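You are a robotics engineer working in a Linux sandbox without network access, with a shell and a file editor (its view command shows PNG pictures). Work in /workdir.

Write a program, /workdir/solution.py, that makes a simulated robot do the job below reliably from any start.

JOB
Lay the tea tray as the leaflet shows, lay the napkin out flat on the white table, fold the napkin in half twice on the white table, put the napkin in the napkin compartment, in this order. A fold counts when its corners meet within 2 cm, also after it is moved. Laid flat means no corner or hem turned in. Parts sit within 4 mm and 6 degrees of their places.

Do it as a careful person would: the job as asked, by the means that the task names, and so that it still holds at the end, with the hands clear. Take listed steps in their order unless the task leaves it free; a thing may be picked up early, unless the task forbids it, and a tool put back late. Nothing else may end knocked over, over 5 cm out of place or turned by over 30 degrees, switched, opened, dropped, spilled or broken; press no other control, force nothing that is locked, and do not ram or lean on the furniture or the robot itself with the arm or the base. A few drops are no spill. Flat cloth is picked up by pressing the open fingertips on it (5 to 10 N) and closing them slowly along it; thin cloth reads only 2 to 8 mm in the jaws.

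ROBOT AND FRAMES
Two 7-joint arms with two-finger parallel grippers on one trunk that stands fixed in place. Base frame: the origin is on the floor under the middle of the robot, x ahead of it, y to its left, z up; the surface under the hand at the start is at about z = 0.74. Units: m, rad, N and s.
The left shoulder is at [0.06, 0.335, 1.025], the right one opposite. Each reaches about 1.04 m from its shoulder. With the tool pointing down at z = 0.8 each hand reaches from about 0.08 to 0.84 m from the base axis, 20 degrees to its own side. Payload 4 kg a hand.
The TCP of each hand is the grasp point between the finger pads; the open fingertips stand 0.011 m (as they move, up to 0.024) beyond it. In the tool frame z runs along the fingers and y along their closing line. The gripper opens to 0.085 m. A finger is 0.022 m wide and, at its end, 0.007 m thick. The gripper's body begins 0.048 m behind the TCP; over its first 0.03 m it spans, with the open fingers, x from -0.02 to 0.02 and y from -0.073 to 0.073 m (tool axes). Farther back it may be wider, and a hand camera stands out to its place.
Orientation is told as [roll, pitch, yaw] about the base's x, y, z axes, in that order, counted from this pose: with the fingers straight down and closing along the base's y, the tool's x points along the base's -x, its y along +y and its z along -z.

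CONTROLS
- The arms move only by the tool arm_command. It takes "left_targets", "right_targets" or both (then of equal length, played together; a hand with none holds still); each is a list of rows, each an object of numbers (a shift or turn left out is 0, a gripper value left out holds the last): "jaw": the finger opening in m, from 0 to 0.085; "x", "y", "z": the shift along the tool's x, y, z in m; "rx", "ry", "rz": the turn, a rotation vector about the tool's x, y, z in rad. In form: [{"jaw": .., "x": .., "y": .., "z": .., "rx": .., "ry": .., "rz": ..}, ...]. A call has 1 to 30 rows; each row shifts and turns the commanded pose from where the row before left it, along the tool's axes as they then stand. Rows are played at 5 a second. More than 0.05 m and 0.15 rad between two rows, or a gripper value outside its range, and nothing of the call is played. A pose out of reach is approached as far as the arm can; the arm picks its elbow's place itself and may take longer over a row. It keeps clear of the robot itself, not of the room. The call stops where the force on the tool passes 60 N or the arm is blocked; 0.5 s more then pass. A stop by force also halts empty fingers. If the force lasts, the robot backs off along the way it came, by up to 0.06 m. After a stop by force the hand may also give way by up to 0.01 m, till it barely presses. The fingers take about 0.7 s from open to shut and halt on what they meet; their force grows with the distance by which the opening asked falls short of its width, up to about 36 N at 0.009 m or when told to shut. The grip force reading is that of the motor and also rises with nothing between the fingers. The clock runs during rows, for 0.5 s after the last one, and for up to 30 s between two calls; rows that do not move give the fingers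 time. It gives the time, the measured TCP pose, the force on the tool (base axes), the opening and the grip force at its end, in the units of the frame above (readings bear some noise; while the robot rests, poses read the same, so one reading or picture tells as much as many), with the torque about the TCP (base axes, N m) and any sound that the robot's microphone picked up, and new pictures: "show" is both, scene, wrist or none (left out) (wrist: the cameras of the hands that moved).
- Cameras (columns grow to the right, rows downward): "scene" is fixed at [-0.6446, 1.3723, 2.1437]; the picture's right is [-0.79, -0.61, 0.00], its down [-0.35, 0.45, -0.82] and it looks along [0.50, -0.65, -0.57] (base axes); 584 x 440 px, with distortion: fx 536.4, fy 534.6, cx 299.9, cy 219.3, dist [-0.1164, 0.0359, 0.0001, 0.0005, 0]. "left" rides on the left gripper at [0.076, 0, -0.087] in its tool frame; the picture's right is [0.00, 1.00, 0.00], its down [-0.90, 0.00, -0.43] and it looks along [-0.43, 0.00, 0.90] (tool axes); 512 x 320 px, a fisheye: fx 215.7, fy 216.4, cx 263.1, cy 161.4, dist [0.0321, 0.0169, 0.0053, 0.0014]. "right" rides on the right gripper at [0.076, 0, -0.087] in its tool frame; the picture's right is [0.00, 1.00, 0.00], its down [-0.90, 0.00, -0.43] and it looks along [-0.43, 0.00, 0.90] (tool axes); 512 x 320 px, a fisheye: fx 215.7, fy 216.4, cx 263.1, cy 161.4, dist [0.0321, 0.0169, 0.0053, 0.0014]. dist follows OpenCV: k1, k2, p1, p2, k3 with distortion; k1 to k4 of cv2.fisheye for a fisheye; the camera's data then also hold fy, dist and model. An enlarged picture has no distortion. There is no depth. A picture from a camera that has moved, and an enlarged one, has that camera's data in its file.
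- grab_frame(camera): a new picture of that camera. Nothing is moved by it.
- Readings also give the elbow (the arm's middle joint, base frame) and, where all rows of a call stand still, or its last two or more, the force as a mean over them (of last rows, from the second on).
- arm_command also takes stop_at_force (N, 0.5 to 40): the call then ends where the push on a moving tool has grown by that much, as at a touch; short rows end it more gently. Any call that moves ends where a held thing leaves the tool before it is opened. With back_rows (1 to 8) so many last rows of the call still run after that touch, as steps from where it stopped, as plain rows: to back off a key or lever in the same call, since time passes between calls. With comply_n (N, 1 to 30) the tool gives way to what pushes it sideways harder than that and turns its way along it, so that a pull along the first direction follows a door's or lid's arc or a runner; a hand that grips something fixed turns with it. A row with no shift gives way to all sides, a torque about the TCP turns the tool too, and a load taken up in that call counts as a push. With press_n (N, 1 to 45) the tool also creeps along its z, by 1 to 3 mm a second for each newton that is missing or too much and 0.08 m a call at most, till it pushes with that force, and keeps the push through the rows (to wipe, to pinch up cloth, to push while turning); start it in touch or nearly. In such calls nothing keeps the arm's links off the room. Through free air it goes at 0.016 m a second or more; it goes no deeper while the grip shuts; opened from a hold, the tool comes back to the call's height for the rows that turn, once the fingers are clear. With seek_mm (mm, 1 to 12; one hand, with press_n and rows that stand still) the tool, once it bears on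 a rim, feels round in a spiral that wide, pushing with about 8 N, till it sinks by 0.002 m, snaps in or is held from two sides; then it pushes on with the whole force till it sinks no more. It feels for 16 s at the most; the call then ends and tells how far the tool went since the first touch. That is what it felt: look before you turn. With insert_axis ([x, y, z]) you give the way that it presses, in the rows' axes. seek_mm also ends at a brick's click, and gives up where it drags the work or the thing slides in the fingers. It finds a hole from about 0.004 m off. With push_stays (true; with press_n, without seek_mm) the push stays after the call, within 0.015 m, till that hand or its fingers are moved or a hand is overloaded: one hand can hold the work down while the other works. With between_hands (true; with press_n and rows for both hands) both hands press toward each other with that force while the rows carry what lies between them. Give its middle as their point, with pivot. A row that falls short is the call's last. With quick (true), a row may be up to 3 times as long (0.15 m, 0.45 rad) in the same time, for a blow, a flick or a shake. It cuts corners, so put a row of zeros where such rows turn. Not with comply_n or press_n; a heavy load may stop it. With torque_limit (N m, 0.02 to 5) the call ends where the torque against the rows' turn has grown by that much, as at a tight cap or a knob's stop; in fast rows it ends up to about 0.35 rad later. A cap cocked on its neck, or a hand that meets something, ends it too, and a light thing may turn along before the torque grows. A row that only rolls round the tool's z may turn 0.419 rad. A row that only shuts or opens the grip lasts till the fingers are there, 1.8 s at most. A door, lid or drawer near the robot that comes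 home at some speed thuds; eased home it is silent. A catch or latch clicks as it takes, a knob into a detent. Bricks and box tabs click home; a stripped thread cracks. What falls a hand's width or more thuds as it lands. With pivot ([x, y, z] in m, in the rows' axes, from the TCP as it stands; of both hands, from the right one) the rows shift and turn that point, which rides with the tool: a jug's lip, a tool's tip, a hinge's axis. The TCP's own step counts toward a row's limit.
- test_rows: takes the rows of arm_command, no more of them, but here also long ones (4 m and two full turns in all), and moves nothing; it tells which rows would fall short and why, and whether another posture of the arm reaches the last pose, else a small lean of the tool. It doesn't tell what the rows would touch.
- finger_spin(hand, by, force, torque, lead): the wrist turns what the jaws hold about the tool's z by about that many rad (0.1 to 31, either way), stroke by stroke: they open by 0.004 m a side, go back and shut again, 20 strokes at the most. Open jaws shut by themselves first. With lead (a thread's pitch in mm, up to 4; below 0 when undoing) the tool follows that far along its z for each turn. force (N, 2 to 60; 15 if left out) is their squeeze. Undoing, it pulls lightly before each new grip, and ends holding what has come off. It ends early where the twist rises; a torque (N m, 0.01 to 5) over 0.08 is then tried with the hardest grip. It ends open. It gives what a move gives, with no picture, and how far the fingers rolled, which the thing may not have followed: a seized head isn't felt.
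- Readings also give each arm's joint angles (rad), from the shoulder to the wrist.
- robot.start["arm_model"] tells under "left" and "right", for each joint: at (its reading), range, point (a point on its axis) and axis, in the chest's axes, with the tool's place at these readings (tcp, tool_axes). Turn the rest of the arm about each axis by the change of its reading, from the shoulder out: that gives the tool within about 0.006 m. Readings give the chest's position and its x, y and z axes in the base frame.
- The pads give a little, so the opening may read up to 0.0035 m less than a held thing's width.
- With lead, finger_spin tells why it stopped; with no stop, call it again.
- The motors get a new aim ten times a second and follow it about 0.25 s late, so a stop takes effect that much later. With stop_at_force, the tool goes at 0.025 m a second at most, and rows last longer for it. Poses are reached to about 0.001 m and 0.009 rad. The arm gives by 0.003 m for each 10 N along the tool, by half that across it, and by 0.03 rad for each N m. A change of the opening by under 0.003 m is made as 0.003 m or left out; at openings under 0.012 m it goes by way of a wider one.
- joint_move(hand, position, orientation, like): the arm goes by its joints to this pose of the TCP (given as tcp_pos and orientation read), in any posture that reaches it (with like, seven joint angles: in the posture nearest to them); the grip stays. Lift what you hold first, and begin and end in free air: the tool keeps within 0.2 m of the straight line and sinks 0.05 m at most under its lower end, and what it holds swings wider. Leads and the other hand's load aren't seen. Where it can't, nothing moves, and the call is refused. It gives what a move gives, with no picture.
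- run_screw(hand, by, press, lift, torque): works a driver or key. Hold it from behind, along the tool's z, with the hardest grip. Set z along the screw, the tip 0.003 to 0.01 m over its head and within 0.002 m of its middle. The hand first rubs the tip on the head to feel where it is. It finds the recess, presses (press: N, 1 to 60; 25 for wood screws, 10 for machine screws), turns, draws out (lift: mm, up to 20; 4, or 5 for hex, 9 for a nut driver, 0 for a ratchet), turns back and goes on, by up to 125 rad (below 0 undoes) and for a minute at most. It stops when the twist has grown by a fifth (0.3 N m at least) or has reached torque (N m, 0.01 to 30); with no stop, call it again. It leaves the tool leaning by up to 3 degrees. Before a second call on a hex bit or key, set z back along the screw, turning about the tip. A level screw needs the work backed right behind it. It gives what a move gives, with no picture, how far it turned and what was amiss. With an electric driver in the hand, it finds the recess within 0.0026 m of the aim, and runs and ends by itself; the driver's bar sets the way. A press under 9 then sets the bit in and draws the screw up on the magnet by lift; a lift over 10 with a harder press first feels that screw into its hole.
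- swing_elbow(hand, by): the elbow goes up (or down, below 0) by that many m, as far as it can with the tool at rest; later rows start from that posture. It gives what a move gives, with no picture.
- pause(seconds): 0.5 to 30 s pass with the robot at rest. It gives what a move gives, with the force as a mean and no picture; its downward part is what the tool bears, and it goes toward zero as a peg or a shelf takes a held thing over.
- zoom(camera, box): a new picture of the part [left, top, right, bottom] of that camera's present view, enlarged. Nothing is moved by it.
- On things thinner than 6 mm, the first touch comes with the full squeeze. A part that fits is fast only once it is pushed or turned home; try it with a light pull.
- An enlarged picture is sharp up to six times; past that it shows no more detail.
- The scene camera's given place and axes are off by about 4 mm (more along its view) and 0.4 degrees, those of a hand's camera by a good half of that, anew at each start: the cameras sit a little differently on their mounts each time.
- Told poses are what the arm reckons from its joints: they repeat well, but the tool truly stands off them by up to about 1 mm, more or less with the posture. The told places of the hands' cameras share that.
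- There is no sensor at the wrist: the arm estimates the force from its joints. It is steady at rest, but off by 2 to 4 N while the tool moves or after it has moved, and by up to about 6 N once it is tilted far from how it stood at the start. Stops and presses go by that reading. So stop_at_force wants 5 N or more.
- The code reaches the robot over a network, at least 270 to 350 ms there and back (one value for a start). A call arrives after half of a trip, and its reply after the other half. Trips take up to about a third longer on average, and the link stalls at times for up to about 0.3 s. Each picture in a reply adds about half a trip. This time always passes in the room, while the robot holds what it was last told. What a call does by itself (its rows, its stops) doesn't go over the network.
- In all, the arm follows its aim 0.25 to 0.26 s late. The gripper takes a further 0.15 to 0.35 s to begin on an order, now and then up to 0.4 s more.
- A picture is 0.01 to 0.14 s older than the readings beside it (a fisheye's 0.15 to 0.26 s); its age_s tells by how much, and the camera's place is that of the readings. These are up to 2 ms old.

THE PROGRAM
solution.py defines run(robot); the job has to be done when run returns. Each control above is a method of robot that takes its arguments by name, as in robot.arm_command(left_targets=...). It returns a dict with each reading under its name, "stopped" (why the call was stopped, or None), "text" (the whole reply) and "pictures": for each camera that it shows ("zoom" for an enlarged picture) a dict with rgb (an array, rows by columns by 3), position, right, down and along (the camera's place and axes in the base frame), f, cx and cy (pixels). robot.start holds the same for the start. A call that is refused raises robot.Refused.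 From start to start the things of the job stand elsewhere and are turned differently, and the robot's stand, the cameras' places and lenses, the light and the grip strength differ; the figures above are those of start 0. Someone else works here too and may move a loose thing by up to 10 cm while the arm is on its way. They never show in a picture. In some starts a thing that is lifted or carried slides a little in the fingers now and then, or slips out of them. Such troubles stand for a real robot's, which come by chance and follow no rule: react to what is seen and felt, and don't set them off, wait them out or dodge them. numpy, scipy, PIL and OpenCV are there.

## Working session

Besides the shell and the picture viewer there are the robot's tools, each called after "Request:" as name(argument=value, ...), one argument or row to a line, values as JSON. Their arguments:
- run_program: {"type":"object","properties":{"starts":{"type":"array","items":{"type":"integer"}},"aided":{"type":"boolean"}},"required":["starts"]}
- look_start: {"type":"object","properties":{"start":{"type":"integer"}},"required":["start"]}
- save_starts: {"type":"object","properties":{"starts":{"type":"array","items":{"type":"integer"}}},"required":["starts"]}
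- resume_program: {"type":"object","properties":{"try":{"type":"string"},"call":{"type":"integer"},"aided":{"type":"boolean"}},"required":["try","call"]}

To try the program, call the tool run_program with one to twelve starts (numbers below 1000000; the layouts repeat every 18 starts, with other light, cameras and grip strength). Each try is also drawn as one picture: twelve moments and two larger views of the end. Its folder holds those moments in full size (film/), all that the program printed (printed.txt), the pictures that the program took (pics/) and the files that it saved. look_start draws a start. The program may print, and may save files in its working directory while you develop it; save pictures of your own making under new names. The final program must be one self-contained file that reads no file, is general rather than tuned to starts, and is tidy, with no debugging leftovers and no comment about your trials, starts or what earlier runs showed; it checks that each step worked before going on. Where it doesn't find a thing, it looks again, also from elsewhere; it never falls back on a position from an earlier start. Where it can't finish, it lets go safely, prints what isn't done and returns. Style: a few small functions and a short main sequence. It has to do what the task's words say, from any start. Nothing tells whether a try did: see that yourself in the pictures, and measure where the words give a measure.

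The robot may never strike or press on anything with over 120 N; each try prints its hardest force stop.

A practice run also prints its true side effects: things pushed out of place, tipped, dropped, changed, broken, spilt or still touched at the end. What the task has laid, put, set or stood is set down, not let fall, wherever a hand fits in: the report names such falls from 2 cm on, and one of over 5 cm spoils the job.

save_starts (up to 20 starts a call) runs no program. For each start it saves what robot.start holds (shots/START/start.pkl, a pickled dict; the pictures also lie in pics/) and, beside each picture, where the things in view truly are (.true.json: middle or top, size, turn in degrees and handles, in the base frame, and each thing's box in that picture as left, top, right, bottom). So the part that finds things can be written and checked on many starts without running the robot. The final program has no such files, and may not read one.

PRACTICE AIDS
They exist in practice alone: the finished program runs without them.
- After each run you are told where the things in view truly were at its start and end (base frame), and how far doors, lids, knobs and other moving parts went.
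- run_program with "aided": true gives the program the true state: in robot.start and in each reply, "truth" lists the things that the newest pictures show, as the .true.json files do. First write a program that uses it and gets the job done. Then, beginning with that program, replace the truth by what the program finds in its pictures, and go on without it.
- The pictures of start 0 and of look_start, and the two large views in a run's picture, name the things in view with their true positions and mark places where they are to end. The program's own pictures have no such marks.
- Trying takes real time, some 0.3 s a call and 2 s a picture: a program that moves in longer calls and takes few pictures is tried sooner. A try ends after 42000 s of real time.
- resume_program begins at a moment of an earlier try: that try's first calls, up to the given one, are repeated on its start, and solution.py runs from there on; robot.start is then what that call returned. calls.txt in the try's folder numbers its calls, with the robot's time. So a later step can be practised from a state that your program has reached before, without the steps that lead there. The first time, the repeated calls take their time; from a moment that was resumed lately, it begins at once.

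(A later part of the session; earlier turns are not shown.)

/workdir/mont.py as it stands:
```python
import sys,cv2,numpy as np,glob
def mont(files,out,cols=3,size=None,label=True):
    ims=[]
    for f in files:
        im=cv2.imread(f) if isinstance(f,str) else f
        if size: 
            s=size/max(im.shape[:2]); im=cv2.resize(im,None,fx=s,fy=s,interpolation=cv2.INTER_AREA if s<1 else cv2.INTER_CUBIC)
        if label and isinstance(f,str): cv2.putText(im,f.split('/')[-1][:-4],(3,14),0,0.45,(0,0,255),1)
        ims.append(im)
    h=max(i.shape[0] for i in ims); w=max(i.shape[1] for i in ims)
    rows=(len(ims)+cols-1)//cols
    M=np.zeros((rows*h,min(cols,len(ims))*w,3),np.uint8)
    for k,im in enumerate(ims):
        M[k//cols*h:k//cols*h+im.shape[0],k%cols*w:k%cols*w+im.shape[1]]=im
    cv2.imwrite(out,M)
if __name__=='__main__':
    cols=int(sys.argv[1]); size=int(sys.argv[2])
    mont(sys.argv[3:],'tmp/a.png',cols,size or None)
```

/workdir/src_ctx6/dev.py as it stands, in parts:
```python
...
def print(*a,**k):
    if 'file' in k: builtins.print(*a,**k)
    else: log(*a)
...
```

```bash
cd /workdir && cat src/hooks.py src/m4.py src/g3.py src/g4.py; cat lg2.sh mk.sh; W=200 ./lg2.sh 054 3; ls runs/054*/ ; ls runs | tail -30
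```

```text
# ---- development hooks
import time, os, builtins
T0=time.time(); N=[0]; RIG=[None]
def log(*a):
    with open('log.txt','a') as f: builtins.print(*a,file=f)
def print(*a): log('PRINT',*a)
def tr(rig,name):
    t=[t for t in (getattr(rig,'reply',{}).get('truth') or rig.robot.start.get('truth') or []) if t['name']==name]
    return t[0] if t else None
def variant(n):
    for k in range(1000):
        try: os.mkdir(f'/workdir/tmp/var/{k}'); return k%n
        except FileExistsError: pass
def rep(rig,tag,hands=HANDS):
    r=rig.last
    log(tag,'t',r.get('time'),'real %.0f'%(time.time()-T0),*[f"| {h[0]} jaw {1000*r[h+'_gripper_width']:.1f} p {np.round(r[h+'_tcp_pos'],3).tolist()} yaw {np.degrees(rig.pose(h).yaw):.0f} tilt {np.degrees(norm(rig.pose(h).tilt)):.0f} F {np.round(r[h+'_contact_force']).astype(int).tolist()}" for h in hands])
def hook(cls,name,before=None,after=None):
    f=getattr(cls,name)
    def g(self,*a,**k):
        if before: before(self,*a,**k)
        r=f(self,*a,**k)
        if after: after(self,r,*a,**k)
        return r
    setattr(cls,name,g)
hook(Rig,'__init__',after=lambda s,r,*a: RIG.__setitem__(0,s))
def _played(s,r,*a,**k):
    if r: log('  STOPPED',r[:110])
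    for l in s.last['text'].split('\n'):
        if 'out of reach' in l: log('  REACH t',s.last['time'],l[:5],l[l.find('row'):][:160],s.last[l[:5].strip()+'_joint angles'] if l[:5].strip() in HANDS else '')
hook(Rig,'play',after=_played)
def corner_note(n):
    c=np.array(n['own_corners']); d=norm(c[:,None]-c[None])
    if d.max()<0.08:
        c=c[np.argsort(-c[:,2])]; e=np.round(1000*(c-c.mean(0))).astype(int)
        return 'SPREAD %.0f x %s y %s z %s'%(1000*d.max(),e[:,0].tolist(),e[:,1].tolist(),np.round(1000*(c[:,2]-TABLE_Z)).astype(int).tolist())
    if n['lies_open']>0.4 and np.sort(d,1)[:,1].max()<0.05:
        pr=[(i,j) if c[i,2]>c[j,2] else (j,i) for i in range(4) for j in range(i) if d[i,j]<0.05]
        return 'PAIRS %s'%[np.round(1000*(c[i]-c[j])).astype(int).tolist() for i,j in pr]
    return 'open %.2f hems %s z %s'%(n['lies_open'],np.round(1000*norm(c-np.roll(c,1,0))).astype(int).tolist(),np.round(1000*(c[:,2]-TABLE_Z)).astype(int).tolist())
def _cloth(s,r,plan):
    im=np.ascontiguousarray(np.clip(plan.colours()[...,::-1]*170,0,255).astype(np.uint8))
    ij=lambda q:tuple(int(round(v)) for v in ((np.array(q[:2])-plan.xy[0,0])/plan.res)[::-1])
    for q in s.outline[::4]: cv2.circle(im,ij(q),0,(0,0,255))
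    n=tr(RIG[0],'napkin')
    if n:
        for k,q in enumerate(n['own_corners']): cv2.circle(im,ij(q),4,(255,0,0),1); cv2.putText(im,str(k),tuple(np.add(ij(q),(5,0)).tolist()),0,0.5,(255,0,0))
    lo=np.maximum(np.array(ij(s.outline.min(0)))-30,0); hi=np.array(ij(s.outline.max(0)))+30
    cv2.imwrite(f'v{N[0]:02d}.png',im[lo[1]:hi[1],lo[0]:hi[0]])
    try:
        log('VIEW',N[0],'t',RIG[0].last.get('time'),'area %.2f'%s.share,'sides',np.round(1000*norm(s.corners()-np.roll(s.corners(),1,0))).astype(int).tolist(),'misfit',np.round(1000*np.array(s.misfit(NAPKIN,NAPKIN))).astype(int).tolist()[:2],
        'over %.0f %.0f'%(1000*s.overhang(-X)[0],1000*s.overhang(Y)[0]) if s.share<0.6 else '',corner_note(n) if n else '','top %.0f'%(1000*(n['top_z']-TABLE_Z)) if n else '')
    except Exception as e: log('VIEW',N[0],e)
    N[0]+=1
class _Spy:
    def __init__(s,robot): s.r=robot
    def __getattr__(s,k): return getattr(s.r,k)
    def zoom(s,**k):
        RIG[0].reply=s.r.zoom(**k); return RIG[0].reply
    def joint_move(s,**k):
        log('  settle',k['hand'],RIG[0].last[k['hand']+'_joint angles']); return s.r.joint_move(**k)
hook(Rig,'__init__',after=lambda s,r,robot: setattr(s,'robot',_Spy(robot)))
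if 'Cloth' in globals():
    hook(Cloth,'__init__',after=_cloth)
    hook(Hands,'stretch',after=lambda s,r,span: log('  stretch to %.3f got %.3f'%(span,s.span())))
    for _n in ('untangle','lay_by','turn_out','fold_once','fold_twice','stow','iron','nudge'): hook(Napkin,_n,before=lambda s,*a,_n=_n,**k: log('DO',_n,'real %.0f'%(time.time()-T0),*([np.round(a[0].inward,1).tolist()] if _n=='lay_by' else [])))
    hook(Hands,'pinch',after=lambda s,r,spots,**k: rep(s.rig,'  pinched',list(spots)))
    hook(Hands,'check_hold',before=lambda s,hands,*a: a and rep(s.rig,'  holds',list(hands)))
def peek3(rig,cam):
    rig.reply=rig.robot.grab_frame(camera=cam); n=tr(rig,'napkin')
    log('  corners-hand',np.round(1000*(np.array(n['own_corners'])-rig.pose(cam).p)).astype(int).tolist())
def peek(rig,tag,cam):
    rig.reply=rig.robot.grab_frame(camera=cam); n=tr(rig,'napkin'); log('  peek',tag,n and corner_note(n))
VAR={}; PEEK=[0]
def layers(rig,tag):
    if not PEEK[0]: return
    rig.reply=rig.robot.grab_frame(camera='right'); n=tr(rig,'napkin')
    cv2.imwrite(f'p{N[0]:02d}_{tag}.png',rig.reply['pictures']['right']['rgb'][...,::-1])
    if not n: return
    c=np.array(n['own_corners'])
    if PEEK[0]==1:
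        low=np.argsort(c[:,1]); lo,hi=sorted(low[:2],key=lambda i:c[i,2]),sorted(low[2:],key=lambda i:-c[i,2]); ORDER[:]=[*hi,*lo]; PEEK[0]=2
    d=np.round(1000*(c-fingertips(rig.pose('right')))).astype(int)[ORDER]
    log('  ',tag,'ABCD',ORDER,'x',d[:,0].tolist(),'y',d[:,1].tolist(),'z',d[:,2].tolist(),'spread %.0f'%(1000*norm(c[:,None]-c[None]).max()))
ORDER=[]
def _f2(s,*a):
    n=tr(s.rig,'napkin'); c=np.array(n['own_corners']); low=np.argsort(c[:,1]); o=list(n['own_corners'])
    top=TOP[:]; hi=sorted(low[2:],key=lambda i:i not in top); lo=sorted(low[:2],key=lambda i:i in top); ORDER[:]=[int(i) for i in (*hi,*lo)]; PEEK[0]=2
TOP=[]
def _f1(s,*a):
    c=np.array(tr(s.rig,'napkin')['own_corners']); TOP[:]=np.argsort(c[:,0])[:2].tolist(); PEEK[0]=0
if 'Cloth' in globals():
    hook(Napkin,'fold_once',before=_f1); hook(Napkin,'fold_twice',before=_f2)
    hook(Hands,'hang',before=lambda s,*a: layers(s.rig,'pinched'),after=lambda s,*a: layers(s.rig,'hung'))
    hook(Hands,'let_go',before=lambda s,*a: layers(s.rig,'laid'),after=lambda s,*a: layers(s.rig,'free'))
    hook(Hands,'check_hold',before=lambda s,hands,*a: a and layers(s.rig,'held'))
def run(robot):
    rig = Rig(robot)
    tray=np.array(tr(rig,'white table')['top'][:2])-[0.14,0.2]
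    v=variant(4); VAR.update(press=(12,16)[v%2],pin=v//2); log(VAR)
    rig.settle()
    nap=Napkin(rig,tray)
    try:
        cloth=nap.spread()
        log('FLAT')
        rig.calibrate('left',at(cloth.centre,TABLE_Z+0.002),0.2,Cloth)
        cloth=nap.find()
        strip=nap.fold_once(cloth)
        nap.stow(nap.fold_twice(strip))
        log('DONE')
    except Setback as e:
        log('SETBACK',e)
    rep(rig,'end')
def run(robot):
    rig=Rig(robot); rig.mount['left']=np.array([0.3,0.6,-1.9,-2.1,0.2,0])*1e-3
    nap=Napkin(rig,np.array([0.605,-0.13]))
    VAR.update(jaw=0.069,press=13)
    Napkin.neaten=lambda s,xy,z:(s.clear(),s.see('right',xy,0.13,z+0.005))[1]
    try:
        strip=nap.fold_once(nap.find())
        nap.fold_twice(strip)
        log('DONE')
    except Setback as e:
        log('SETBACK',e)
def nap_truth(rig,cam='left'):
    rig.reply=rig.robot.grab_frame(camera=cam); return np.array(tr(rig,'napkin')['own_corners'])
def unbend(nap,hand,hinge,inward,lean):
    rig=nap.rig
    g=nap.touch({hand:Spot(hinge,heading(inward),slide=0.08*inward,leeway=0)},TABLE_Z+0.003,0.03)[hand]
    g=raised(g,1.5*0.03**2)
    rig.go(hand,*[g._replace(jaw=j) for j in (0.022,0.014,0.006,0,0,0)])
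    rep(rig,'  gripped',[hand])
    g=g._replace(jaw=None)
    way=[leaned(shifted(g,u*inward,up),l*inward) for u,up,l in ((0.008,0.018,0),(0.03,0.03,0.3*lean),(0.06,0.022,0.7*lean),(0.08,0.003,lean))]
    rig.go(hand,*way,way[-1],step=0.015)
    rig.reply=rig.robot.grab_frame(camera=hand); cv2.imwrite(f'u{N[0]:02d}.png',rig.reply['pictures'][hand]['rgb'][...,::-1]); rep(rig,'  bent',[hand])
    rig.go(hand,*way[2::-1],leaned(shifted(g,-0.008*inward,0.004),0.4*inward),step=0.015)
    nap.let_go([hand],-inward)
def run(robot):
    rig=Rig(robot); rig.mount['left']=np.array([0.3,0.6,-1.9,-2.1,0.2,0])*1e-3
    nap=Napkin(rig,np.array([0.605,-0.13]))
    nap.find()
    for lean in (0.0,0.35):
        c=np.array(tr(rig,'napkin')['own_corners']); log(c.tolist())
        if c[1,2]<0.7435: break
        inward=unit(c.mean(0)[:2]-c[1,:2]); z=c[1,2]-0.741
        nap.see('left',c[1,:2]+0.02*inward,0.07)
        unbend(nap,'left',c[1,:2]+inward*np.sqrt(max(0,0.0097**2-z**2)),inward,lean)
        nap.find()
    c=np.array(tr(rig,'napkin')['own_corners']); log(c.tolist())
    nap.see('left',c[1,:2]+0.02*inward,0.07)
#!/bin/bash
# lg2.sh NNN starts... : compact log
n=$1; shift
for s in "$@"; do d=/workdir/runs/${n}_start$s; echo "== $s"; sed -E -e 's/, /,/g; s/ F \[[-0-9,]*\]//g; s/ t [0-9.]+//; s/ real [0-9]+//; s/ p \[([0-9.]+),([-0-9.]+),[0-9.]+\]/ (\1,\2)/g; s/ tilt 0//g; s/ sides \[[0-9,]*\]//; s/ over [-0-9]+ [-0-9]+ open [0-9.]+//; s/  open [0-9.]+//; s/^VIEW /V/; s/; the commanded.*//' $d/log.txt | grep -v 'settle\|stretch\|changed by as much\|PRINT.*stopped in' | awk '{k=$0; sub(/^V[0-9]+ /,"",k); sub(/misfit.*hems/,"",k); if(k!=p) print; p=k}' | cut -c1-${W:-150}; grep -A8 Traceback $d/printed.txt 2>/dev/null; done
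#!/bin/bash
cd /workdir; rm -rf tmp/var; mkdir -p tmp/var; chmod 777 tmp/var
cat $(for f in core "$@"; do echo src/$f.py; done) > solution.py; python3 -m py_compile solution.py; date
== 3
V0 area 0.98 misfit [5,4] hems [275,268,263,274] z [4,10,1,1] top 11
[[0.713,0.044,0.744],[0.708,0.312,0.75],[0.445,0.32,0.741],[0.438,0.046,0.741]]
V1 area 0.12 misfit [3,2] hems [275,268,263,274] z [4,10,1,1] top 11
  gripped | l jaw 1.6 (0.706,0.311) yaw 135
  bent | l jaw 1.6 (0.648,0.253) yaw 135
V2 area 1.00 misfit [6,5] hems [275,269,267,274] z [4,7,1,1] top 8
[[0.727,0.055,0.744],[0.72,0.324,0.747],[0.453,0.329,0.741],[0.452,0.055,0.741]]
V3 area 0.12 misfit [7,4] hems [275,269,267,274] z [4,7,1,1] top 8
  gripped | l jaw 1.6 (0.714,0.319) yaw 135
  bent | l jaw 1.6 (0.663,0.268) yaw 135 tilt 20
V4 area 1.00 misfit [5,5] hems [275,270,267,274] z [4,8,1,1] top 8
[[0.737,0.063,0.744],[0.731,0.333,0.748],[0.464,0.337,0.741],[0.462,0.063,0.741]]
V5 area 0.12 misfit [6,5] hems [275,270,267,274] z [4,8,1,1] top 8
calls.txt
film
film.png
log.txt
pics
printed.txt
solution.py
u02.png
u04.png
v00.png
v01.png
v02.png
v03.png
v04.png
v05.png
039_start4
039_start5
039_start6
039_start7
040_start3
041_start3
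042_start3
043_start3
044_start3
045_start3
046_start3
047_start3
048_start3
049_start3
050_start3
051_start3
052_start0
052_start1
052_start10
052_start11
052_start2
052_start3
052_start4
052_start5
052_start6
052_start7
052_start8
052_start9
053_start3
054_start3
```

```bash
cd /workdir && cat src/tray.py
```

```text
# ---------------------------------------------------------------- seeing the tray and its parts

FLOOR_Z, RIM_Z = TABLE_Z + 0.006, TABLE_Z + 0.016
TRAY = np.array([0.335, 0.24])

# place: from the tray's middle, as the leaflet shows it; on: the part beneath; seat: how high the foot then stands over the tray's floor.
# grip: the width that is gripped, and the fingertips' height over the foot.
# rings: edges (height, radius, how far a spout stands out). bands: looks (colour, height, radii, weight).
Part = namedtuple("Part", "name radius height place on seat grip rings bands")
PARTS = [
    Part("coaster", 0.029, 0.016, (0.1036, -0.072), None, 0.0, (0.058, 0.003), [(0.015, 0.0288, 0)],
         [("wood", 0.016, 0.013, 0.027, 1), ("wood", 0.016, 0.032, 0.036, -1), ("red", 0.016, 0, 0.016, -4)]),
    Part("teacup", 0.0275, 0.066, (0.1036, -0.072), "coaster", 0.009, (0.054, 0.036), [(0.0655, 0.0271, 0), (0.0655, 0.0246, 0)],
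         [("green", 0.066, 0.0245, 0.0272, 1.2), ("green", 0.066, 0, 0.022, -2)]),
    Part("teacup cover", 0.028, 0.027, (0.1036, -0.072), "teacup", 0.068, (0.015, 0.017), [(0.009, 0.0279, 0), (0.0265, 0.0075, 0)],
         [("wood", 0.011, 0.016, 0.026, 0.5), ("wood", 0.011, 0.032, 0.036, -0.5), ("red", 0.027, 0, 0.006, 0.5), ("red", 0.011, 0.016, 0.026, -1)]),
    Part("sugar pot", 0.025, 0.042, (0.1036, 0.004), None, 0.0, (0.05, 0.014), [(0.0415, 0.0249, 0), (0.0415, 0.0223, 0)],
         [("blue", 0.042, 0.022, 0.025, 1.2), ("blue", 0.042, 0, 0.02, -2)]),
    Part("sugar pot lid", 0.025, 0.027, (0.1036, 0.004), "sugar pot", 0.035, (0.015, 0.017), [(0.009, 0.0248, 0), (0.0265, 0.0075, 0)],
         [("blue", 0.011, 0, 0.023, 1), ("blue", 0.011, 0.029, 0.033, -1)]),
    Part("creamer", 0.022, 0.052, (0.1036, 0.074), None, 0.0, (0.04, 0.01), [(0.052, 0.018, 0.0054), (0.052, 0.0163, 0.0054), (0.045, 0.0139, 0.001)],
         [("light", 0.052, 0.0145, 0.0175, 1.3), ("light", 0.04, 0, 0.01, -1.3), ("odd", 0.052, 0, 0.03, -3)]),
]

# Where a part stands: its middle, the height of its foot and the heading of its spout.
Stand = namedtuple("Stand", "xy z spout", defaults=(TABLE_Z, 0.0))


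def tints(plan):
    """How much each spot of a map looks like each of the parts' colours."""
    r, g, b = plan.colours().transpose(2, 0, 1)
    warm, reddish = b < 0.75 * r, g - b < 0.52 * (r - b)
    green, blue = g > 1.05 * np.maximum(r, b) + 0.01, b > 1.12 * r + 0.02
    return dict(wood=warm & ~reddish, red=warm & reddish, green=green, blue=blue & ~green,
                light=np.minimum(np.minimum(r, b), 1.15), odd=green | blue | (warm & ~reddish) | (g < 0.12))


def tray_shape(plan):
    return Shape(plan, tints(plan)["red"], "tea tray")


def spot_part(pic, part, centre, half, z):
    """Where near centre a picture looks most like a part whose foot is at z, and how much (1 at best)."""
    plans = {height: Plan(pic, centre, half + 0.036, z + height) for height in {band[1] for band in part.bands}}
    radii = 0.001 * np.hypot(*np.mgrid[-36:37, -36:37])
    likeness = 0
    for colour, height, inner, outer, weight in part.bands:
        band = (radii >= inner) & (radii <= outer)
        likeness = likeness + weight * cv2.filter2D(tints(plans[height])[colour].astype(np.float32), -1, band / band.sum())[36:-36, 36:-36]
    best = np.unravel_index(np.argmax(likeness), likeness.shape)
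    return float(likeness[best]), plans[height].xy[36:-36, 36:-36][best]


def fit_rings(pic, part, stand):
    """The stand near this one at which the part's edges show the most contrast."""
    image = cv2.GaussianBlur(pic["rgb"].astype(np.float32), (0, 0), 1.0)
    angles = np.arange(-np.pi, np.pi, np.pi / 90)

    def contrast(tries):
        total = 0
        for height, radius, spout in part.rings:
            sides = []
            for off in (-0.0006, 0.0006):
                reach = radius + spout * np.exp(-(angles / 0.335) ** 2) + off
                ring = tries[:, None, :2] + reach[:, None] * np.moveaxis(toward(angles + tries[:, 2:]), 0, -1)
                pixels = project(pic, np.dstack([ring, np.full(ring.shape[:2], stand.z + height)]))
                sides.append(cv2.remap(image, pixels.astype(np.float32), None, cv2.INTER_LINEAR))
            total = total + np.sqrt(norm(sides[0] - sides[1])).mean(1) * np.sqrt(radius)
        return total

    best = np.array([*stand.xy, stand.spout])
    spouted = any(ring[2] for ring in part.rings)
    for shift, turn in ((0.007, 0), (0.0007, np.pi), (0.001, 0.12), (0.0003, 0.03)):
        shifts = np.linspace(-shift, shift, 21 if turn == 0 else 5)
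        turns = np.linspace(-turn, turn, 91 if turn > 1 else 13) if spouted and turn else [0.0]
        tries = best + np.stack(np.meshgrid(shifts, shifts, turns), -1).reshape(-1, 3)
        best = tries[np.argmax(contrast(tries))]
    return Stand(best[:2], stand.z, best[2])


# ---------------------------------------------------------------- laying the tray

PITCHES, YAWS = np.radians(np.arange(-32, 33, 4)), np.radians(np.arange(-400, 41, 10))
SPOUT = np.pi / 2             # the heading of the creamer's spout on the tray, as the leaflet shows it


def grip_on(part, stand, yaw, pitch):
    width, height = part.grip
    return fingertips_on(stand.xy, stand.z + height, yaw, pitch, width)._replace(jaw=width + 0.016)


def gripper_balls(pose):
    """Balls (x, y, z, radius) that stand for the whole hand with its fingers."""
    half, tip = pose.jaw / 2, TIPS - 1.5 * pose.jaw ** 2
    finger = np.array([[x, half + 0.004, tip - 0.004, 0.005] for x in (-0.007, 0.007)] + [[x, half + 0.006, tip - 0.02, 0.007] for x in (-0.006, 0.006)]
                      + [[0, half + 0.012, tip - 0.04, 0.015], [0, half / 2 + 0.032, -0.05, 0.022]])
    balls = np.vstack([finger, finger * [1, -1, 1, 1], HAND_BALLS[4:]])
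    return np.c_[pose.p + balls[:, :3] @ axes(pose).T, balls[:, 3]]


def clearance(balls, blocks):
    """The least gap between balls and blocks (x, y, half length, half width, rounding, top)."""
    aside = norm(np.maximum(abs(balls[:, None, :2] - blocks[:, :2]) - blocks[:, 2:4], 0)) - blocks[:, 4]
    above = balls[:, None, 2] - blocks[:, 5]
    return (np.where(above > 0, np.hypot(np.maximum(aside, 0), above), aside) - balls[:, 3:]).min()


class Tray:
    """Finds the tray and lays it with the right hand."""

    def __init__(self, rig):
        self.rig, self.stands, self.laid = rig, {}, []
        corners = rig.calibrate("right", at(self.search(), RIM_Z), 0.22, tray_shape)
        self.xy, self.yaw = corners.mean(0), heading(corners[1] + corners[2] - corners[0] - corners[3])

    def look(self, xy, height, half, over=None):
        self.rig.go("right", viewpoint("right", xy if over is None else over, height, -np.pi if half > 0.2 else None))
        return self.rig.look("right", at(xy, RIM_Z), half)

    def search(self):
        for xy in np.array([[0.52, -0.16], [0.55, 0.05], [0.5, -0.3]]):
            try:
                shape = tray_shape(Plan(self.look(xy, 0.46, 0.33), xy, 0.33, RIM_Z))
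                if abs(shape.area / TRAY.prod() - 1) < 0.2:
                    return shape.centre
            except Setback as setback:
                print("Looking for the tray:", setback)
        raise Setback("the tea tray was not found")

    def measure(self):
        """Look whether the tray has been shifted."""
        pic = self.look(self.xy, 0.45, 0.26, self.xy + [0.04, -0.02])
        far, near = tray_shape(Plan(pic, self.xy, 0.29, RIM_Z)).middle_line(X)
        if norm((far + near) / 2 - self.xy) > 0.005:
            self.xy, self.yaw = (far + near) / 2, heading(far - near)
        return pic

    def level_at(self, xy):
        return FLOOR_Z if all(abs(xy - self.xy) < TRAY / 2) else TABLE_Z

    def survey(self, wanted):
        """Find the parts that are still to be laid, from more and more places till the wanted one is seen."""
        found = {part.name: (0.6, None) for part in PARTS if part.name not in self.laid}
        for count, offset in enumerate([None, (0.06, -0.24), (0.2, -0.25), (-0.08, -0.28), (0.0, 0.2)]):
            centre = self.xy + (offset or 0)
            pic = self.look(centre, 0.46, 0.33) if offset else self.measure()
            for part in PARTS:
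                if part.name in found:
                    found[part.name] = max(found[part.name], spot_part(pic, part, centre, 0.29, TABLE_Z), key=lambda f: f[0])
            if offset and min(score for score, _ in found.values()) > 0.7:
                break
        self.stands.update({name: Stand(xy, self.level_at(xy)) for name, (_, xy) in found.items() if xy is not None})
        if found[wanted.name][1] is None:
            raise Setback(f"the {wanted.name} was not found")

    def recognise(self, pic, part, stand):
        score, xy = spot_part(pic, part, stand.xy, 0.03, stand.z)
        if score < 0.55:
            raise Setback(f"the {part.name} is not where it was")
        return fit_rings(pic, part, stand._replace(xy=xy))

    def locate(self, part):
        """Measure a part from right above it."""
        stand = self.stands[part.name]
        over = np.maximum(stand.xy, self.xy + [-1, -0.38])
        self.stands[part.name] = self.recognise(self.look(stand.xy, 0.29, 0.08, over), part, stand)
        return self.stands[part.name]

    def goal(self, part):
        c, s = toward(self.yaw)
        xy = self.xy + np.array([[c, -s], [s, c]]) @ part.place
        return Stand((xy + self.stands[part.on].xy) / 2 if part.on else xy, FLOOR_Z + part.seat, self.yaw + SPOUT)

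    def blocks(self, moving):
        """What is in the way of a part: the other parts, the tray's rims, and the wall at the table's end."""
        others = [(*self.stands[p.name].xy, 0, 0, p.radius, self.stands[p.name].z + p.height) for p in PARTS if p is not moving and p.name in self.stands]
        rims = [(*(self.xy + x * X), 0, TRAY[1] / 2, 0.004, RIM_Z + 0.002) for x in (-0.1635, 0.043, 0.1635)]
        rims += [(*(self.xy + y * Y), TRAY[0] / 2, 0, 0.004, RIM_Z + 0.002) for y in (-0.116, 0.116)]
        return np.array(others + rims + [(*(self.xy - 0.99 * Y), 1, 0, 0.5, 3)])

    def choose_grip(self, part, stand, goal):
        """The poses in which to take a part and to set it down: clear of all else, and as upright as reach allows.
        Behind the tray the leaflet may stand close to a part's left."""
        blocks, spouted = self.blocks(part), part.rings[0][2] > 0
        turn = wrap(goal.spout - stand.spout) if spouted else 0.0

        def cost(where, yaw, pitch):
            pose = grip_on(part, where, yaw, pitch)
            if abs(yaw - mid_yaw("right", pose)) > 2.7 or not NEAR < norm(arm_span("right", pose)) < REACH - 0.003:
                return np.inf
            on_spout = spouted and abs(np.sin(yaw - where.spout)) > 0.7
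            balls = gripper_balls(pose)
            leaflet = np.array([[*(where.xy + [0.2, 0.25]), 0.2, 0.2, 0, TABLE_Z + 0.12]])
            by_leaflet = all(where.xy - self.xy > [0.17, -0.3]) * max(0, 0.012 - clearance(balls, leaflet))
            return 2 * on_spout + 100 * max(0, 0.012 - clearance(balls, blocks)) + 10 * by_leaflet + abs(pitch) / 2

        takes = np.array([[cost(stand, yaw, pitch) for yaw in YAWS] for pitch in PITCHES])
        puts = np.array([[cost(goal, yaw + turn, pitch) for yaw in YAWS] for pitch in PITCHES])
        apart = YAWS - YAWS[:, None]
        total = takes[:, :, None] + puts[:, None] + 0.03 * abs(apart + turn) + np.where(spouted & (abs(wrap(apart)) > 0.01), np.inf, 0)
        if not np.isfinite(total.min()):
            raise Setback(f"the {part.name} is out of reach")
        k, i, j = np.unravel_index(np.argmin(total), total.shape)
        return grip_on(part, stand, YAWS[i], PITCHES[k]), grip_on(part, goal, YAWS[j] + turn, PITCHES[k])

    def route(self, part, stand, goal, take, put):
        """Poses that carry a part low over the table and round the tall things, and turn it over the empty compartment."""
        pitch = take.tilt @ toward(take.yaw)
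        lane = at((self.xy[0] - 0.02, goal.xy[1]), put.yaw)
        knots = [at(stand.xy, take.yaw), at(np.minimum(stand.xy, [self.xy[0] + 0.12, 1]), take.yaw), at(lane, take.yaw), lane, at(goal.xy, put.yaw)]
        if norm(goal.xy - stand.xy) < 0.02 and abs(put.yaw - take.yaw) < 0.5:
            knots = [knots[0], knots[-1]]
        stops = np.vstack([np.linspace(a, b, 2 + int(norm((b - a) / [0.022, 0.022, 0.14])))[1:] for a, b in zip(knots[:1] + knots, knots)])
        blocks, feet = self.blocks(part), []
        for *xy, yaw in stops:
            ring = np.array([[*(xy + part.radius * toward(a)), TABLE_Z, 0] for a in np.arange(12) * np.pi / 6])
            balls = np.vstack([ring, gripper_balls(grip_on(part, Stand(xy), yaw, pitch)._replace(jaw=part.grip[0]))])
            feet.append(next((up for up in np.arange(0.028, 0.15, 0.004) if clearance(balls + [0, 0, up, 0], blocks) > 0.008), 0.15))
        feet[-1] = max(feet[-1], goal.z - TABLE_Z + 0.016)
        steps = np.arange(len(feet))
        feet = np.max(feet - 0.025 * np.maximum(abs(steps - steps[:, None]) - 1, 0), axis=1)
        return [grip_on(part, Stand(stop[:2], TABLE_Z + up), stop[2], pitch)._replace(jaw=None) for stop, up in zip(stops, feet)]

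    def holds(self, part):
        return abs(self.rig.width("right") - part.grip[0] + 0.001) < 0.006

    def take(self, part, stand, grip):
        rig = self.rig
        hover = raised(grip, part.height - part.grip[1] + 0.02)._replace(jaw=2 * part.radius + 0.016)
        rig.go("right", raised(hover, max(0, TABLE_Z + 0.15 - hover.p[2])), hover)
        if norm(self.recognise(rig.look("right", at(stand.xy, stand.z + part.height), 0.05), part, stand).xy - stand.xy) > 0.007:
            raise Setback(f"the {part.name} has been moved")
        if rig.attempt({"right": [grip]}, step=0.01, stop_at_force=12):
            raise Setback(f"the fingers met something on the way to the {part.name}")
        rig.play({"right": [{"jaw": part.grip[0] + 0.004}, {"jaw": 0.0}, {"jaw": 0.0}]})
        if not self.holds(part):
            raise Setback(f"the {part.name} is not in the fingers")

    def set_down(self, part, grip):
        """Lower a part till it bears on something, and let it go."""
        rig = self.rig
        rig.go("right", raised(grip, 0.014)._replace(jaw=None), step=0.02)
        rig.attempt({"right": [raised(grip, -0.008)._replace(jaw=None)]}, step=0.0015, stop_at_force=6)
        self.withdraw(grip.jaw)

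    def withdraw(self, jaw):
        rig = self.rig
        rig.play({"right": [{"jaw": jaw}, {"jaw": jaw}]})
        rig.attempt({"right": [raised(rig.pose("right"), max(0.05, TABLE_Z + 0.16 - rig.pose("right").p[2]))]})

    def bring(self, part, stand, goal):
        take, put = self.choose_grip(part, stand, goal)
        route = self.route(part, stand, goal, take, put)
        carrying = False
        try:
            self.take(part, stand, take)
            carrying = True
            self.rig.go("right", *route, step=0.025)
            self.set_down(part, put)
        except Setback:
            if carrying and self.holds(part):
                self.rig.attempt({"right": [raised(self.rig.pose("right"), 0.05), raised(take, 0.12)._replace(jaw=None)]})
                self.set_down(part, take)
            else:
                self.withdraw(take.jaw)
            raise
        self.stands[part.name] = goal

    def misplaced(self, part, leeway):
        stand, goal = self.locate(part), self.goal(part)
        askew = abs(wrap(stand.spout - goal.spout)) if part.rings[0][2] else 0.0
        return max(norm(stand.xy - goal.xy) / 0.004, askew / np.radians(6)) > leeway

    def lay(self, part):
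        """Bring a part to its place, and again till it is seen to sit there."""
        lost, brought = True, 0
        for _ in range(9):
            try:
                if lost:
                    self.survey(part)
                if not self.misplaced(part, 0.4 + 0.1 * brought):
                    self.laid.append(part.name)
                    return
                self.bring(part, self.stands[part.name], self.goal(part))
                lost, brought = False, brought + 1
            except Setback as setback:
                print(f"Laying the {part.name}:", setback)
                lost = True
        raise Setback(f"the {part.name} could not be laid")
```

```bash
cd /workdir && python3 mont.py 4 400 runs/054_start3/v00.png runs/054_start3/v01.png runs/054_start3/u02.png runs/054_start3/v02.png runs/054_start3/v03.png runs/054_start3/u04.png runs/054_start3/v04.png runs/054_start3/v05.png; nproc; free -g; python3 -c "import mujoco; print(mujoco.__version__)"
```

```text
2
               total        used        free      shared  buff/cache   available
Mem:               3           0           3           0           0           3
Swap:              0           0           0
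3.10.0
```

View /workdir/tmp/a.png

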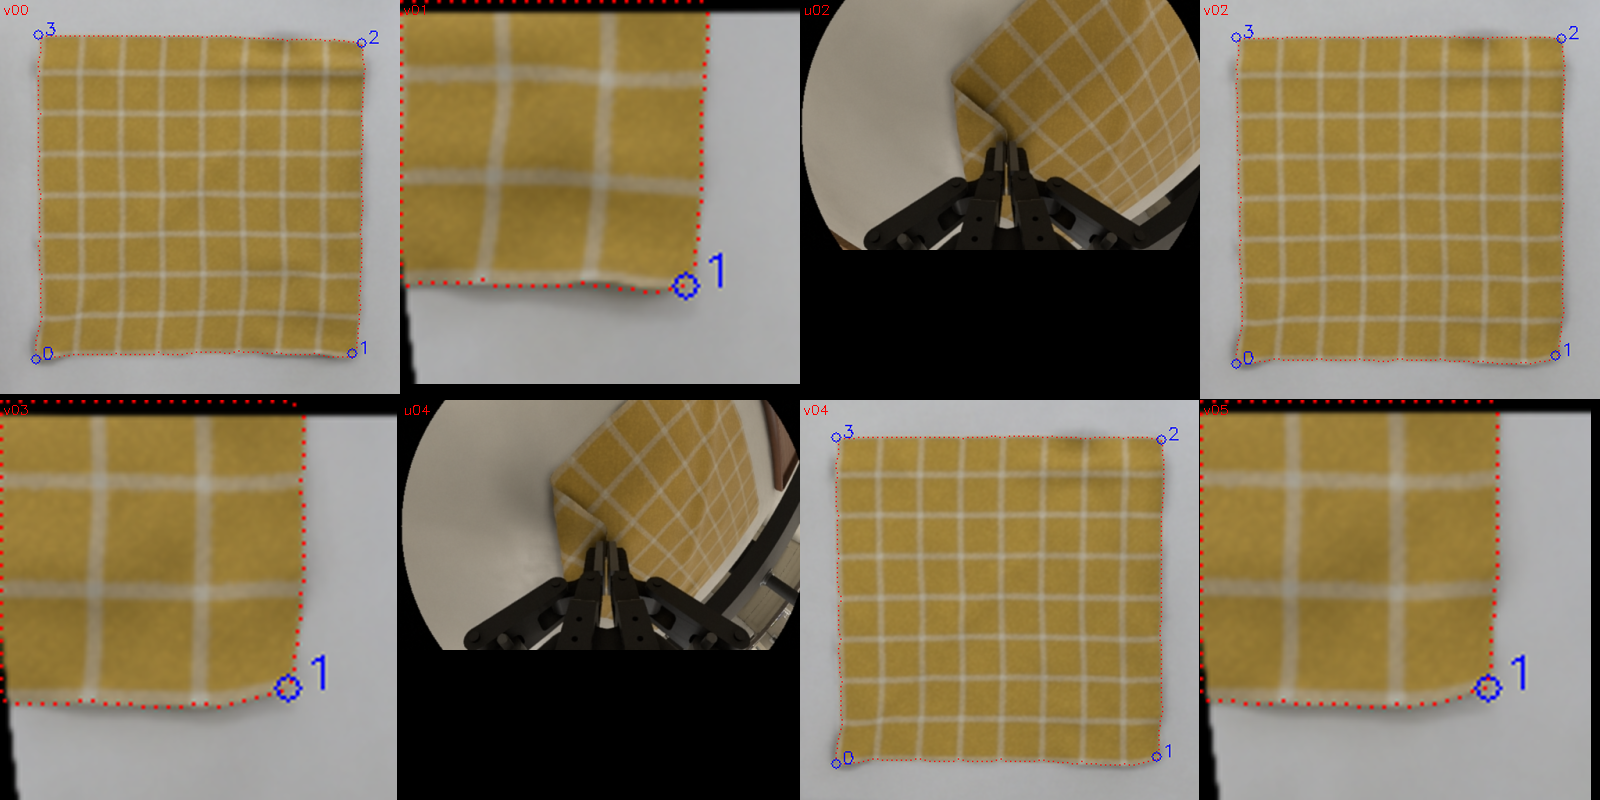

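```bash
cd /workdir; W=170 ./lg2.sh 053 3; for s in 0 1 4 5 6 8 9 11; do W=170 ./lg2.sh 052 $s | sed -n '1p;/DO fold_once/,$p' | grep -v 'pinched |\|holds\|^DO' | head -14; done
```

```text
== 3
V0 area 0.98 misfit [5,4] hems [275,268,263,274] z [4,10,1,1] top 11
DO fold_once
  pinched | l jaw 2.0 (0.577,0.304) yaw 90 | r jaw 2.0 (0.576,0.063) yaw -90
V1 area 0.51 misfit [9,6] over 3 143 PAIRS [[22,-19,0],[4,-6,0]] top 12
DO fold_twice
  pinched | l jaw 2.3 (0.591,0.183) yaw 176 tilt 16 | r jaw 6.2 (0.486,0.189) yaw -4 tilt 16
   pinched ABCD [2,1,0,3] x [-17,-1,-27,-28] y [107,91,-115,-107] z [-23,-24,-21,-20] spread 222
   hung ABCD [2,1,0,3] x [-16,-3,-7,-14] y [27,23,-8,-3] z [-106,-95,-130,-113] spread 47
   laid ABCD [2,1,0,3] x [-16,-2,8,-6] y [109,100,125,105] z [0,-7,-6,-7] spread 29
   free ABCD [2,1,0,3] x [-6,8,18,4] y [140,127,153,132] z [-81,-89,-88,-89] spread 28
V2 area 0.26 misfit [13,9] over 11 11 SPREAD 28 x [-12,12,2,-2] y [2,15,-11,-6] z [9,2,1,1] top 29
DONE
== 0
V17 area 0.51 misfit [4,4] over 2 142 PAIRS [[-10,-4,1],[-10,-3,4]] top 16
   pinched ABCD [2,1,0,3] x [-14,-4,-14,-20] y [105,110,-100,-101] z [-24,-25,-25,-20] spread 212
   hung ABCD [2,1,0,3] x [-15,3,-13,-14] y [13,3,-13,-27] z [-108,-123,-112,-105] spread 40
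   laid ABCD [2,1,0,3] x [-21,1,-17,-23] y [109,126,112,103] z [-1,-6,-6,-6] spread 33
   free ABCD [2,1,0,3] x [-12,10,-8,-14] y [138,155,140,131] z [-82,-88,-88,-88] spread 34
V18 area 0.26 misfit [16,13] over 5 15 SPREAD 34 x [-6,-2,16,-8] y [-3,-1,14,-10] z [7,1,1,1] top 22
V19 area 0.27 misfit [15,11] over 5 15 SPREAD 33 x [-7,-8,16,-2] y [-3,-10,13,-1] z [7,2,1,1] top 21
V20 area 0.27 misfit [15,11] over 5 13 SPREAD 31 x [-7,-8,16,-2] y [-3,-8,11,0] z [6,2,1,1] top 21
V21 area 0.26 misfit [14,11] over 5 12 SPREAD 30 x [-7,-8,16,-1] y [-3,-8,10,0] z [6,2,1,1] top 21
V22 area 0.26 misfit [14,11] over 5 12 SPREAD 29 x [-7,-8,16,-1] y [-3,-8,10,1] z [6,2,1,1] top 21
V23 area 0.26 misfit [14,11] over 5 12 SPREAD 29 x [-7,-8,16,-1] y [-3,-7,10,1] z [6,2,1,1] top 21
  REACH left  row 9 (row 9: the arm would meet the other arm; short by 0.006 m and 0.017 rad) [0.649,0.41,0.637,2.042,-0.332,0.794,-1.082]
SETBACK the left hand did not get to its place
== 1
V16 area 0.51 misfit [9,7] over 3 141 PAIRS [[-9,9,6],[-9,2,9]] top 20
   pinched ABCD [0,3,2,1] x [-20,-14,-6,-12] y [113,119,-117,-105] z [-9,-18,-19,-14] spread 236
   hung ABCD [0,3,2,1] x [-14,27,41,-8] y [20,26,-55,-18] z [-118,-130,-132,-107] spread 94
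   laid ABCD [0,3,2,1] x [-17,81,46,-1] y [111,164,88,96] z [-4,-7,-10,-9] spread 111
   free ABCD [0,3,2,1] x [-8,90,56,8] y [137,188,110,119] z [-84,-89,-92,-91] spread 111
V17 area 0.33 misfit [33,31] hems [111,25,49,85] z [8,1,0,3] top 27
V18 area 0.32 misfit [31,21] hems [93,30,50,75] z [8,1,1,3] top 27
PRINT the corners of the folded napkin do not meet
  REACH left  row 10 (row 10: the arm would meet the other arm; short by 0.039 m and 0.14 rad) [0.34,0.564,0.22,1.684,-0.152,0.911,-1.347]
SETBACK the left hand did not get to its place
end | l jaw 30.4 (0.521,0.237) yaw 254 | r jaw 85.3 (0.457,0.16) yaw -180 tilt 9
== 4
V14 area 0.51 misfit [10,8] over 1 146 PAIRS [[4,5,0],[11,7,0]] top 15
  STOPPED stopped in row 10 (right hand): the held thing left the tool
SETBACK the left hand has no proper hold of the napkin
end | l jaw 28.9 (0.531,0.132) yaw 182 tilt 11 | r jaw 27.6 (0.425,0.136) yaw 1 tilt 16
== 5
V23 area 0.50 misfit [5,4] over -1 144 PAIRS [[19,-17,0],[-8,3,5]] top 15
   pinched ABCD [2,1,0,3] x [-5,21,3,-5] y [106,100,-114,-110] z [-21,-24,-24,-21] spread 220
   hung ABCD [2,1,0,3] x [5,32,18,7] y [9,0,-11,-11] z [-121,-120,-131,-119] spread 28
   laid ABCD [2,1,0,3] x [4,37,25,13] y [118,119,130,117] z [-1,-5,-3,-6] spread 33
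   free ABCD [2,1,0,3] x [11,44,32,21] y [146,147,157,144] z [-85,-86,-86,-88] spread 33
V24 area 0.27 misfit [15,13] over 9 15 SPREAD 33 x [-16,5,17,-6] y [-3,9,-2,-5] z [4,3,3,1] top 24
V25 area 0.27 misfit [18,13] over 10 14 SPREAD 35 x [6,18,-17,-6] y [9,-3,-3,-4] z [3,3,1,1] top 25
V26 area 0.27 misfit [16,12] over 11 15 SPREAD 35 x [6,17,-18,-6] y [8,-3,-2,-4] z [2,2,1,1] top 25
V27 area 0.27 misfit [14,12] over 11 14 SPREAD 35 x [17,7,-18,-5] y [-3,4,-1,-1] z [3,1,1,1] top 25
V28 area 0.27 misfit [14,11] over 11 14 SPREAD 35 x [17,7,-18,-5] y [-3,4,-1,-1] z [3,1,1,1] top 25
V29 area 0.27 misfit [15,12] over 11 14 SPREAD 35 x [17,7,-18,-5] y [-3,4,-1,-1] z [3,1,1,1] top 25
PRINT the corners of the folded napkin do not meet
  REACH left  row 10 (row 10: the arm would meet the other arm; short by 0.033 m and 0.122 rad) [0.586,0.412,0.538,2.023,-0.295,0.785,-1.176]
== 6
V25 area 0.51 misfit [9,6] over 2 142 PAIRS [[-12,-4,0],[13,6,0]] top 19
   pinched ABCD [3,2,1,0] x [-18,10,1,-21] y [112,128,-107,-104] z [-22,-22,-22,-22] spread 235
   hung ABCD [3,2,1,0] x [0,14,2,-13] y [-4,14,-14,-25] z [-119,-135,-112,-107] spread 55
   laid ABCD [3,2,1,0] x [-5,15,3,-7] y [112,138,111,94] z [-6,-6,-1,5] spread 50
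   free ABCD [3,2,1,0] x [7,26,14,5] y [134,162,135,119] z [-90,-90,-85,-79] spread 49
V26 area 0.29 misfit [19,13] over 10 20 SPREAD 49 x [-8,1,13,-6] y [-18,-3,25,-4] z [12,6,1,1] top 18
V27 area 0.29 misfit [16,12] over 11 21 SPREAD 52 x [3,-19,20,-5] y [-4,-16,19,-1] z [4,3,1,1] top 18
V28 area 0.29 misfit [18,12] over 11 21 SPREAD 52 x [-19,3,20,-4] y [-15,-3,20,-1] z [4,4,1,1] top 18
V29 area 0.29 misfit [18,13] over 11 21 SPREAD 52 x [-19,3,20,-4] y [-15,-3,20,-1] z [4,4,1,1] top 18
V30 area 0.29 misfit [18,13] over 11 22 SPREAD 53 x [-19,3,20,-5] y [-15,-3,20,-3] z [5,4,1,1] top 18
V31 area 0.29 misfit [18,12] over 11 22 SPREAD 52 x [-19,3,20,-4] y [-15,-3,20,-2] z [4,3,1,1] top 18
PRINT the corners of the folded napkin do not meet
   held ABCD [3,2,1,0] x [-30,-5,-22,-44] y [130,152,129,117] z [-5,-5,-3,-2] spread 52
== 8
V16 area 0.51 misfit [12,7] over 3 142 PAIRS [[11,7,0],[-9,-16,12]] top 15
   pinched ABCD [3,0,1,2] x [-22,-17,-12,-18] y [98,119,-100,-106] z [-12,-24,-25,-24] spread 225
   hung ABCD [3,0,1,2] x [-22,-12,-10,-17] y [25,17,-9,-9] z [-101,-124,-109,-113] spread 37
   laid ABCD [3,0,1,2] x [-26,-23,-8,-19] y [104,125,111,108] z [7,-6,-8,-7] spread 25
   free ABCD [3,0,1,2] x [-17,-13,1,-10] y [129,149,135,133] z [-74,-86,-89,-88] spread 24
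V17 area 0.28 misfit [13,11] over 12 12 SPREAD 24 x [-7,-3,0,11] y [-8,13,-4,-2] z [16,4,2,1] top 18
V18 area 0.29 misfit [15,11] over 15 13 SPREAD 24 x [-9,-3,0,11] y [-6,12,-5,-2] z [14,5,2,1] top 18
V19 area 0.29 misfit [15,11] over 15 12 SPREAD 28 x [-9,-3,0,11] y [-7,12,-3,-1] z [19,6,2,1] top 19
V20 area 0.29 misfit [14,12] over 14 12 SPREAD 27 x [-8,-4,11,2] y [-7,12,-1,-3] z [19,5,1,1] top 19
V21 area 0.29 misfit [14,12] over 14 12 SPREAD 27 x [-8,-4,11,2] y [-7,12,-1,-3] z [19,4,1,1] top 19
V22 area 0.29 misfit [14,12] over 14 12 SPREAD 27 x [-8,-4,11,2] y [-7,12,-1,-3] z [19,5,1,1] top 19
PRINT the corners of the folded napkin do not meet
   held ABCD [3,0,1,2] x [-77,-71,-58,-68] y [108,130,122,119] z [11,-3,-7,-6] spread 30
== 9
V14 area 0.51 misfit [5,6] over 2 143 PAIRS [[-17,-2,1],[-12,-6,2]] top 17
   pinched ABCD [1,0,3,2] x [-13,14,8,-10] y [107,122,-113,-115] z [-20,-18,-18,-20] spread 238
   hung ABCD [1,0,3,2] x [-10,46,41,-14] y [2,30,-19,-11] z [-111,-137,-133,-122] spread 74
   laid ABCD [1,0,3,2] x [-11,48,49,-13] y [113,148,131,83] z [-3,0,-9,-4] spread 89
   free ABCD [1,0,3,2] x [-2,54,56,-5] y [139,175,157,109] z [-88,-79,-88,-88] spread 89
V15 area 0.30 misfit [20,19] hems [20,67,30,78] z [10,1,1,1] top 33
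  STOPPED stopped in row 2 (right hand): the held thing left the tool
V16 area 0.30 misfit [16,16] hems [18,69,31,80] z [8,1,1,1] top 33
PRINT the corners of the folded napkin do not meet
  REACH left  row 9 (row 9: the arm would meet the other arm; short by 0.018 m and 0.07 rad) [0.393,0.548,0.449,1.731,-0.291,0.93,-1.044]
SETBACK the left hand did not get to its place
end | l jaw 30.3 (0.514,0.286) yaw 250 | r jaw 85.3 (0.462,0.193) yaw -180 tilt 10
== 11
V12 area 0.51 misfit [6,4] over 1 140 PAIRS [[-11,5,0],[-8,4,4]] top 15
   pinched ABCD [0,3,2,1] x [-27,-21,-14,-19] y [106,105,-107,-102] z [-18,-20,-22,-23] spread 213
   hung ABCD [0,3,2,1] x [-30,-20,0,-8] y [19,16,-5,3] z [-108,-115,-124,-111] spread 42
   laid ABCD [0,3,2,1] x [-28,-20,1,-1] y [111,116,120,109] z [-2,-3,-7,-7] spread 31
   free ABCD [0,3,2,1] x [-20,-13,9,7] y [137,142,145,135] z [-82,-84,-88,-88] spread 31
V13 area 0.28 misfit [14,12] over 14 10 SPREAD 31 x [-16,-9,11,13] y [-3,2,-5,5] z [7,5,1,1] top 21
V14 area 0.28 misfit [14,11] over 15 10 SPREAD 31 x [-16,-8,12,14] y [-2,3,-5,5] z [5,4,1,1] top 21
V15 area 0.27 misfit [11,9] over 9 9 SPREAD 24 x [-12,-7,7,10] y [-2,2,-5,5] z [8,5,1,1] top 17
V16 area 0.27 misfit [11,8] over 9 9 SPREAD 23 x [-11,-7,7,10] y [-2,2,-5,5] z [8,5,1,1] top 17
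V17 area 0.27 misfit [11,9] over 10 9 SPREAD 23 x [-12,-6,9,10] y [-1,2,-5,4] z [8,3,1,1] top 17
V18 area 0.27 misfit [11,9] over 8 9 SPREAD 21 x [-11,-6,7,9] y [-1,2,-5,4] z [7,3,1,1] top 17
   held ABCD [0,3,2,1] x [-66,-62,-46,-48] y [128,131,135,126] z [0,-3,-6,-6] spread 22
   held ABCD [0,3,2,1] x [-74,-71,-57,-60] y [122,126,133,131] z [1,-2,-5,-6] spread 21
```

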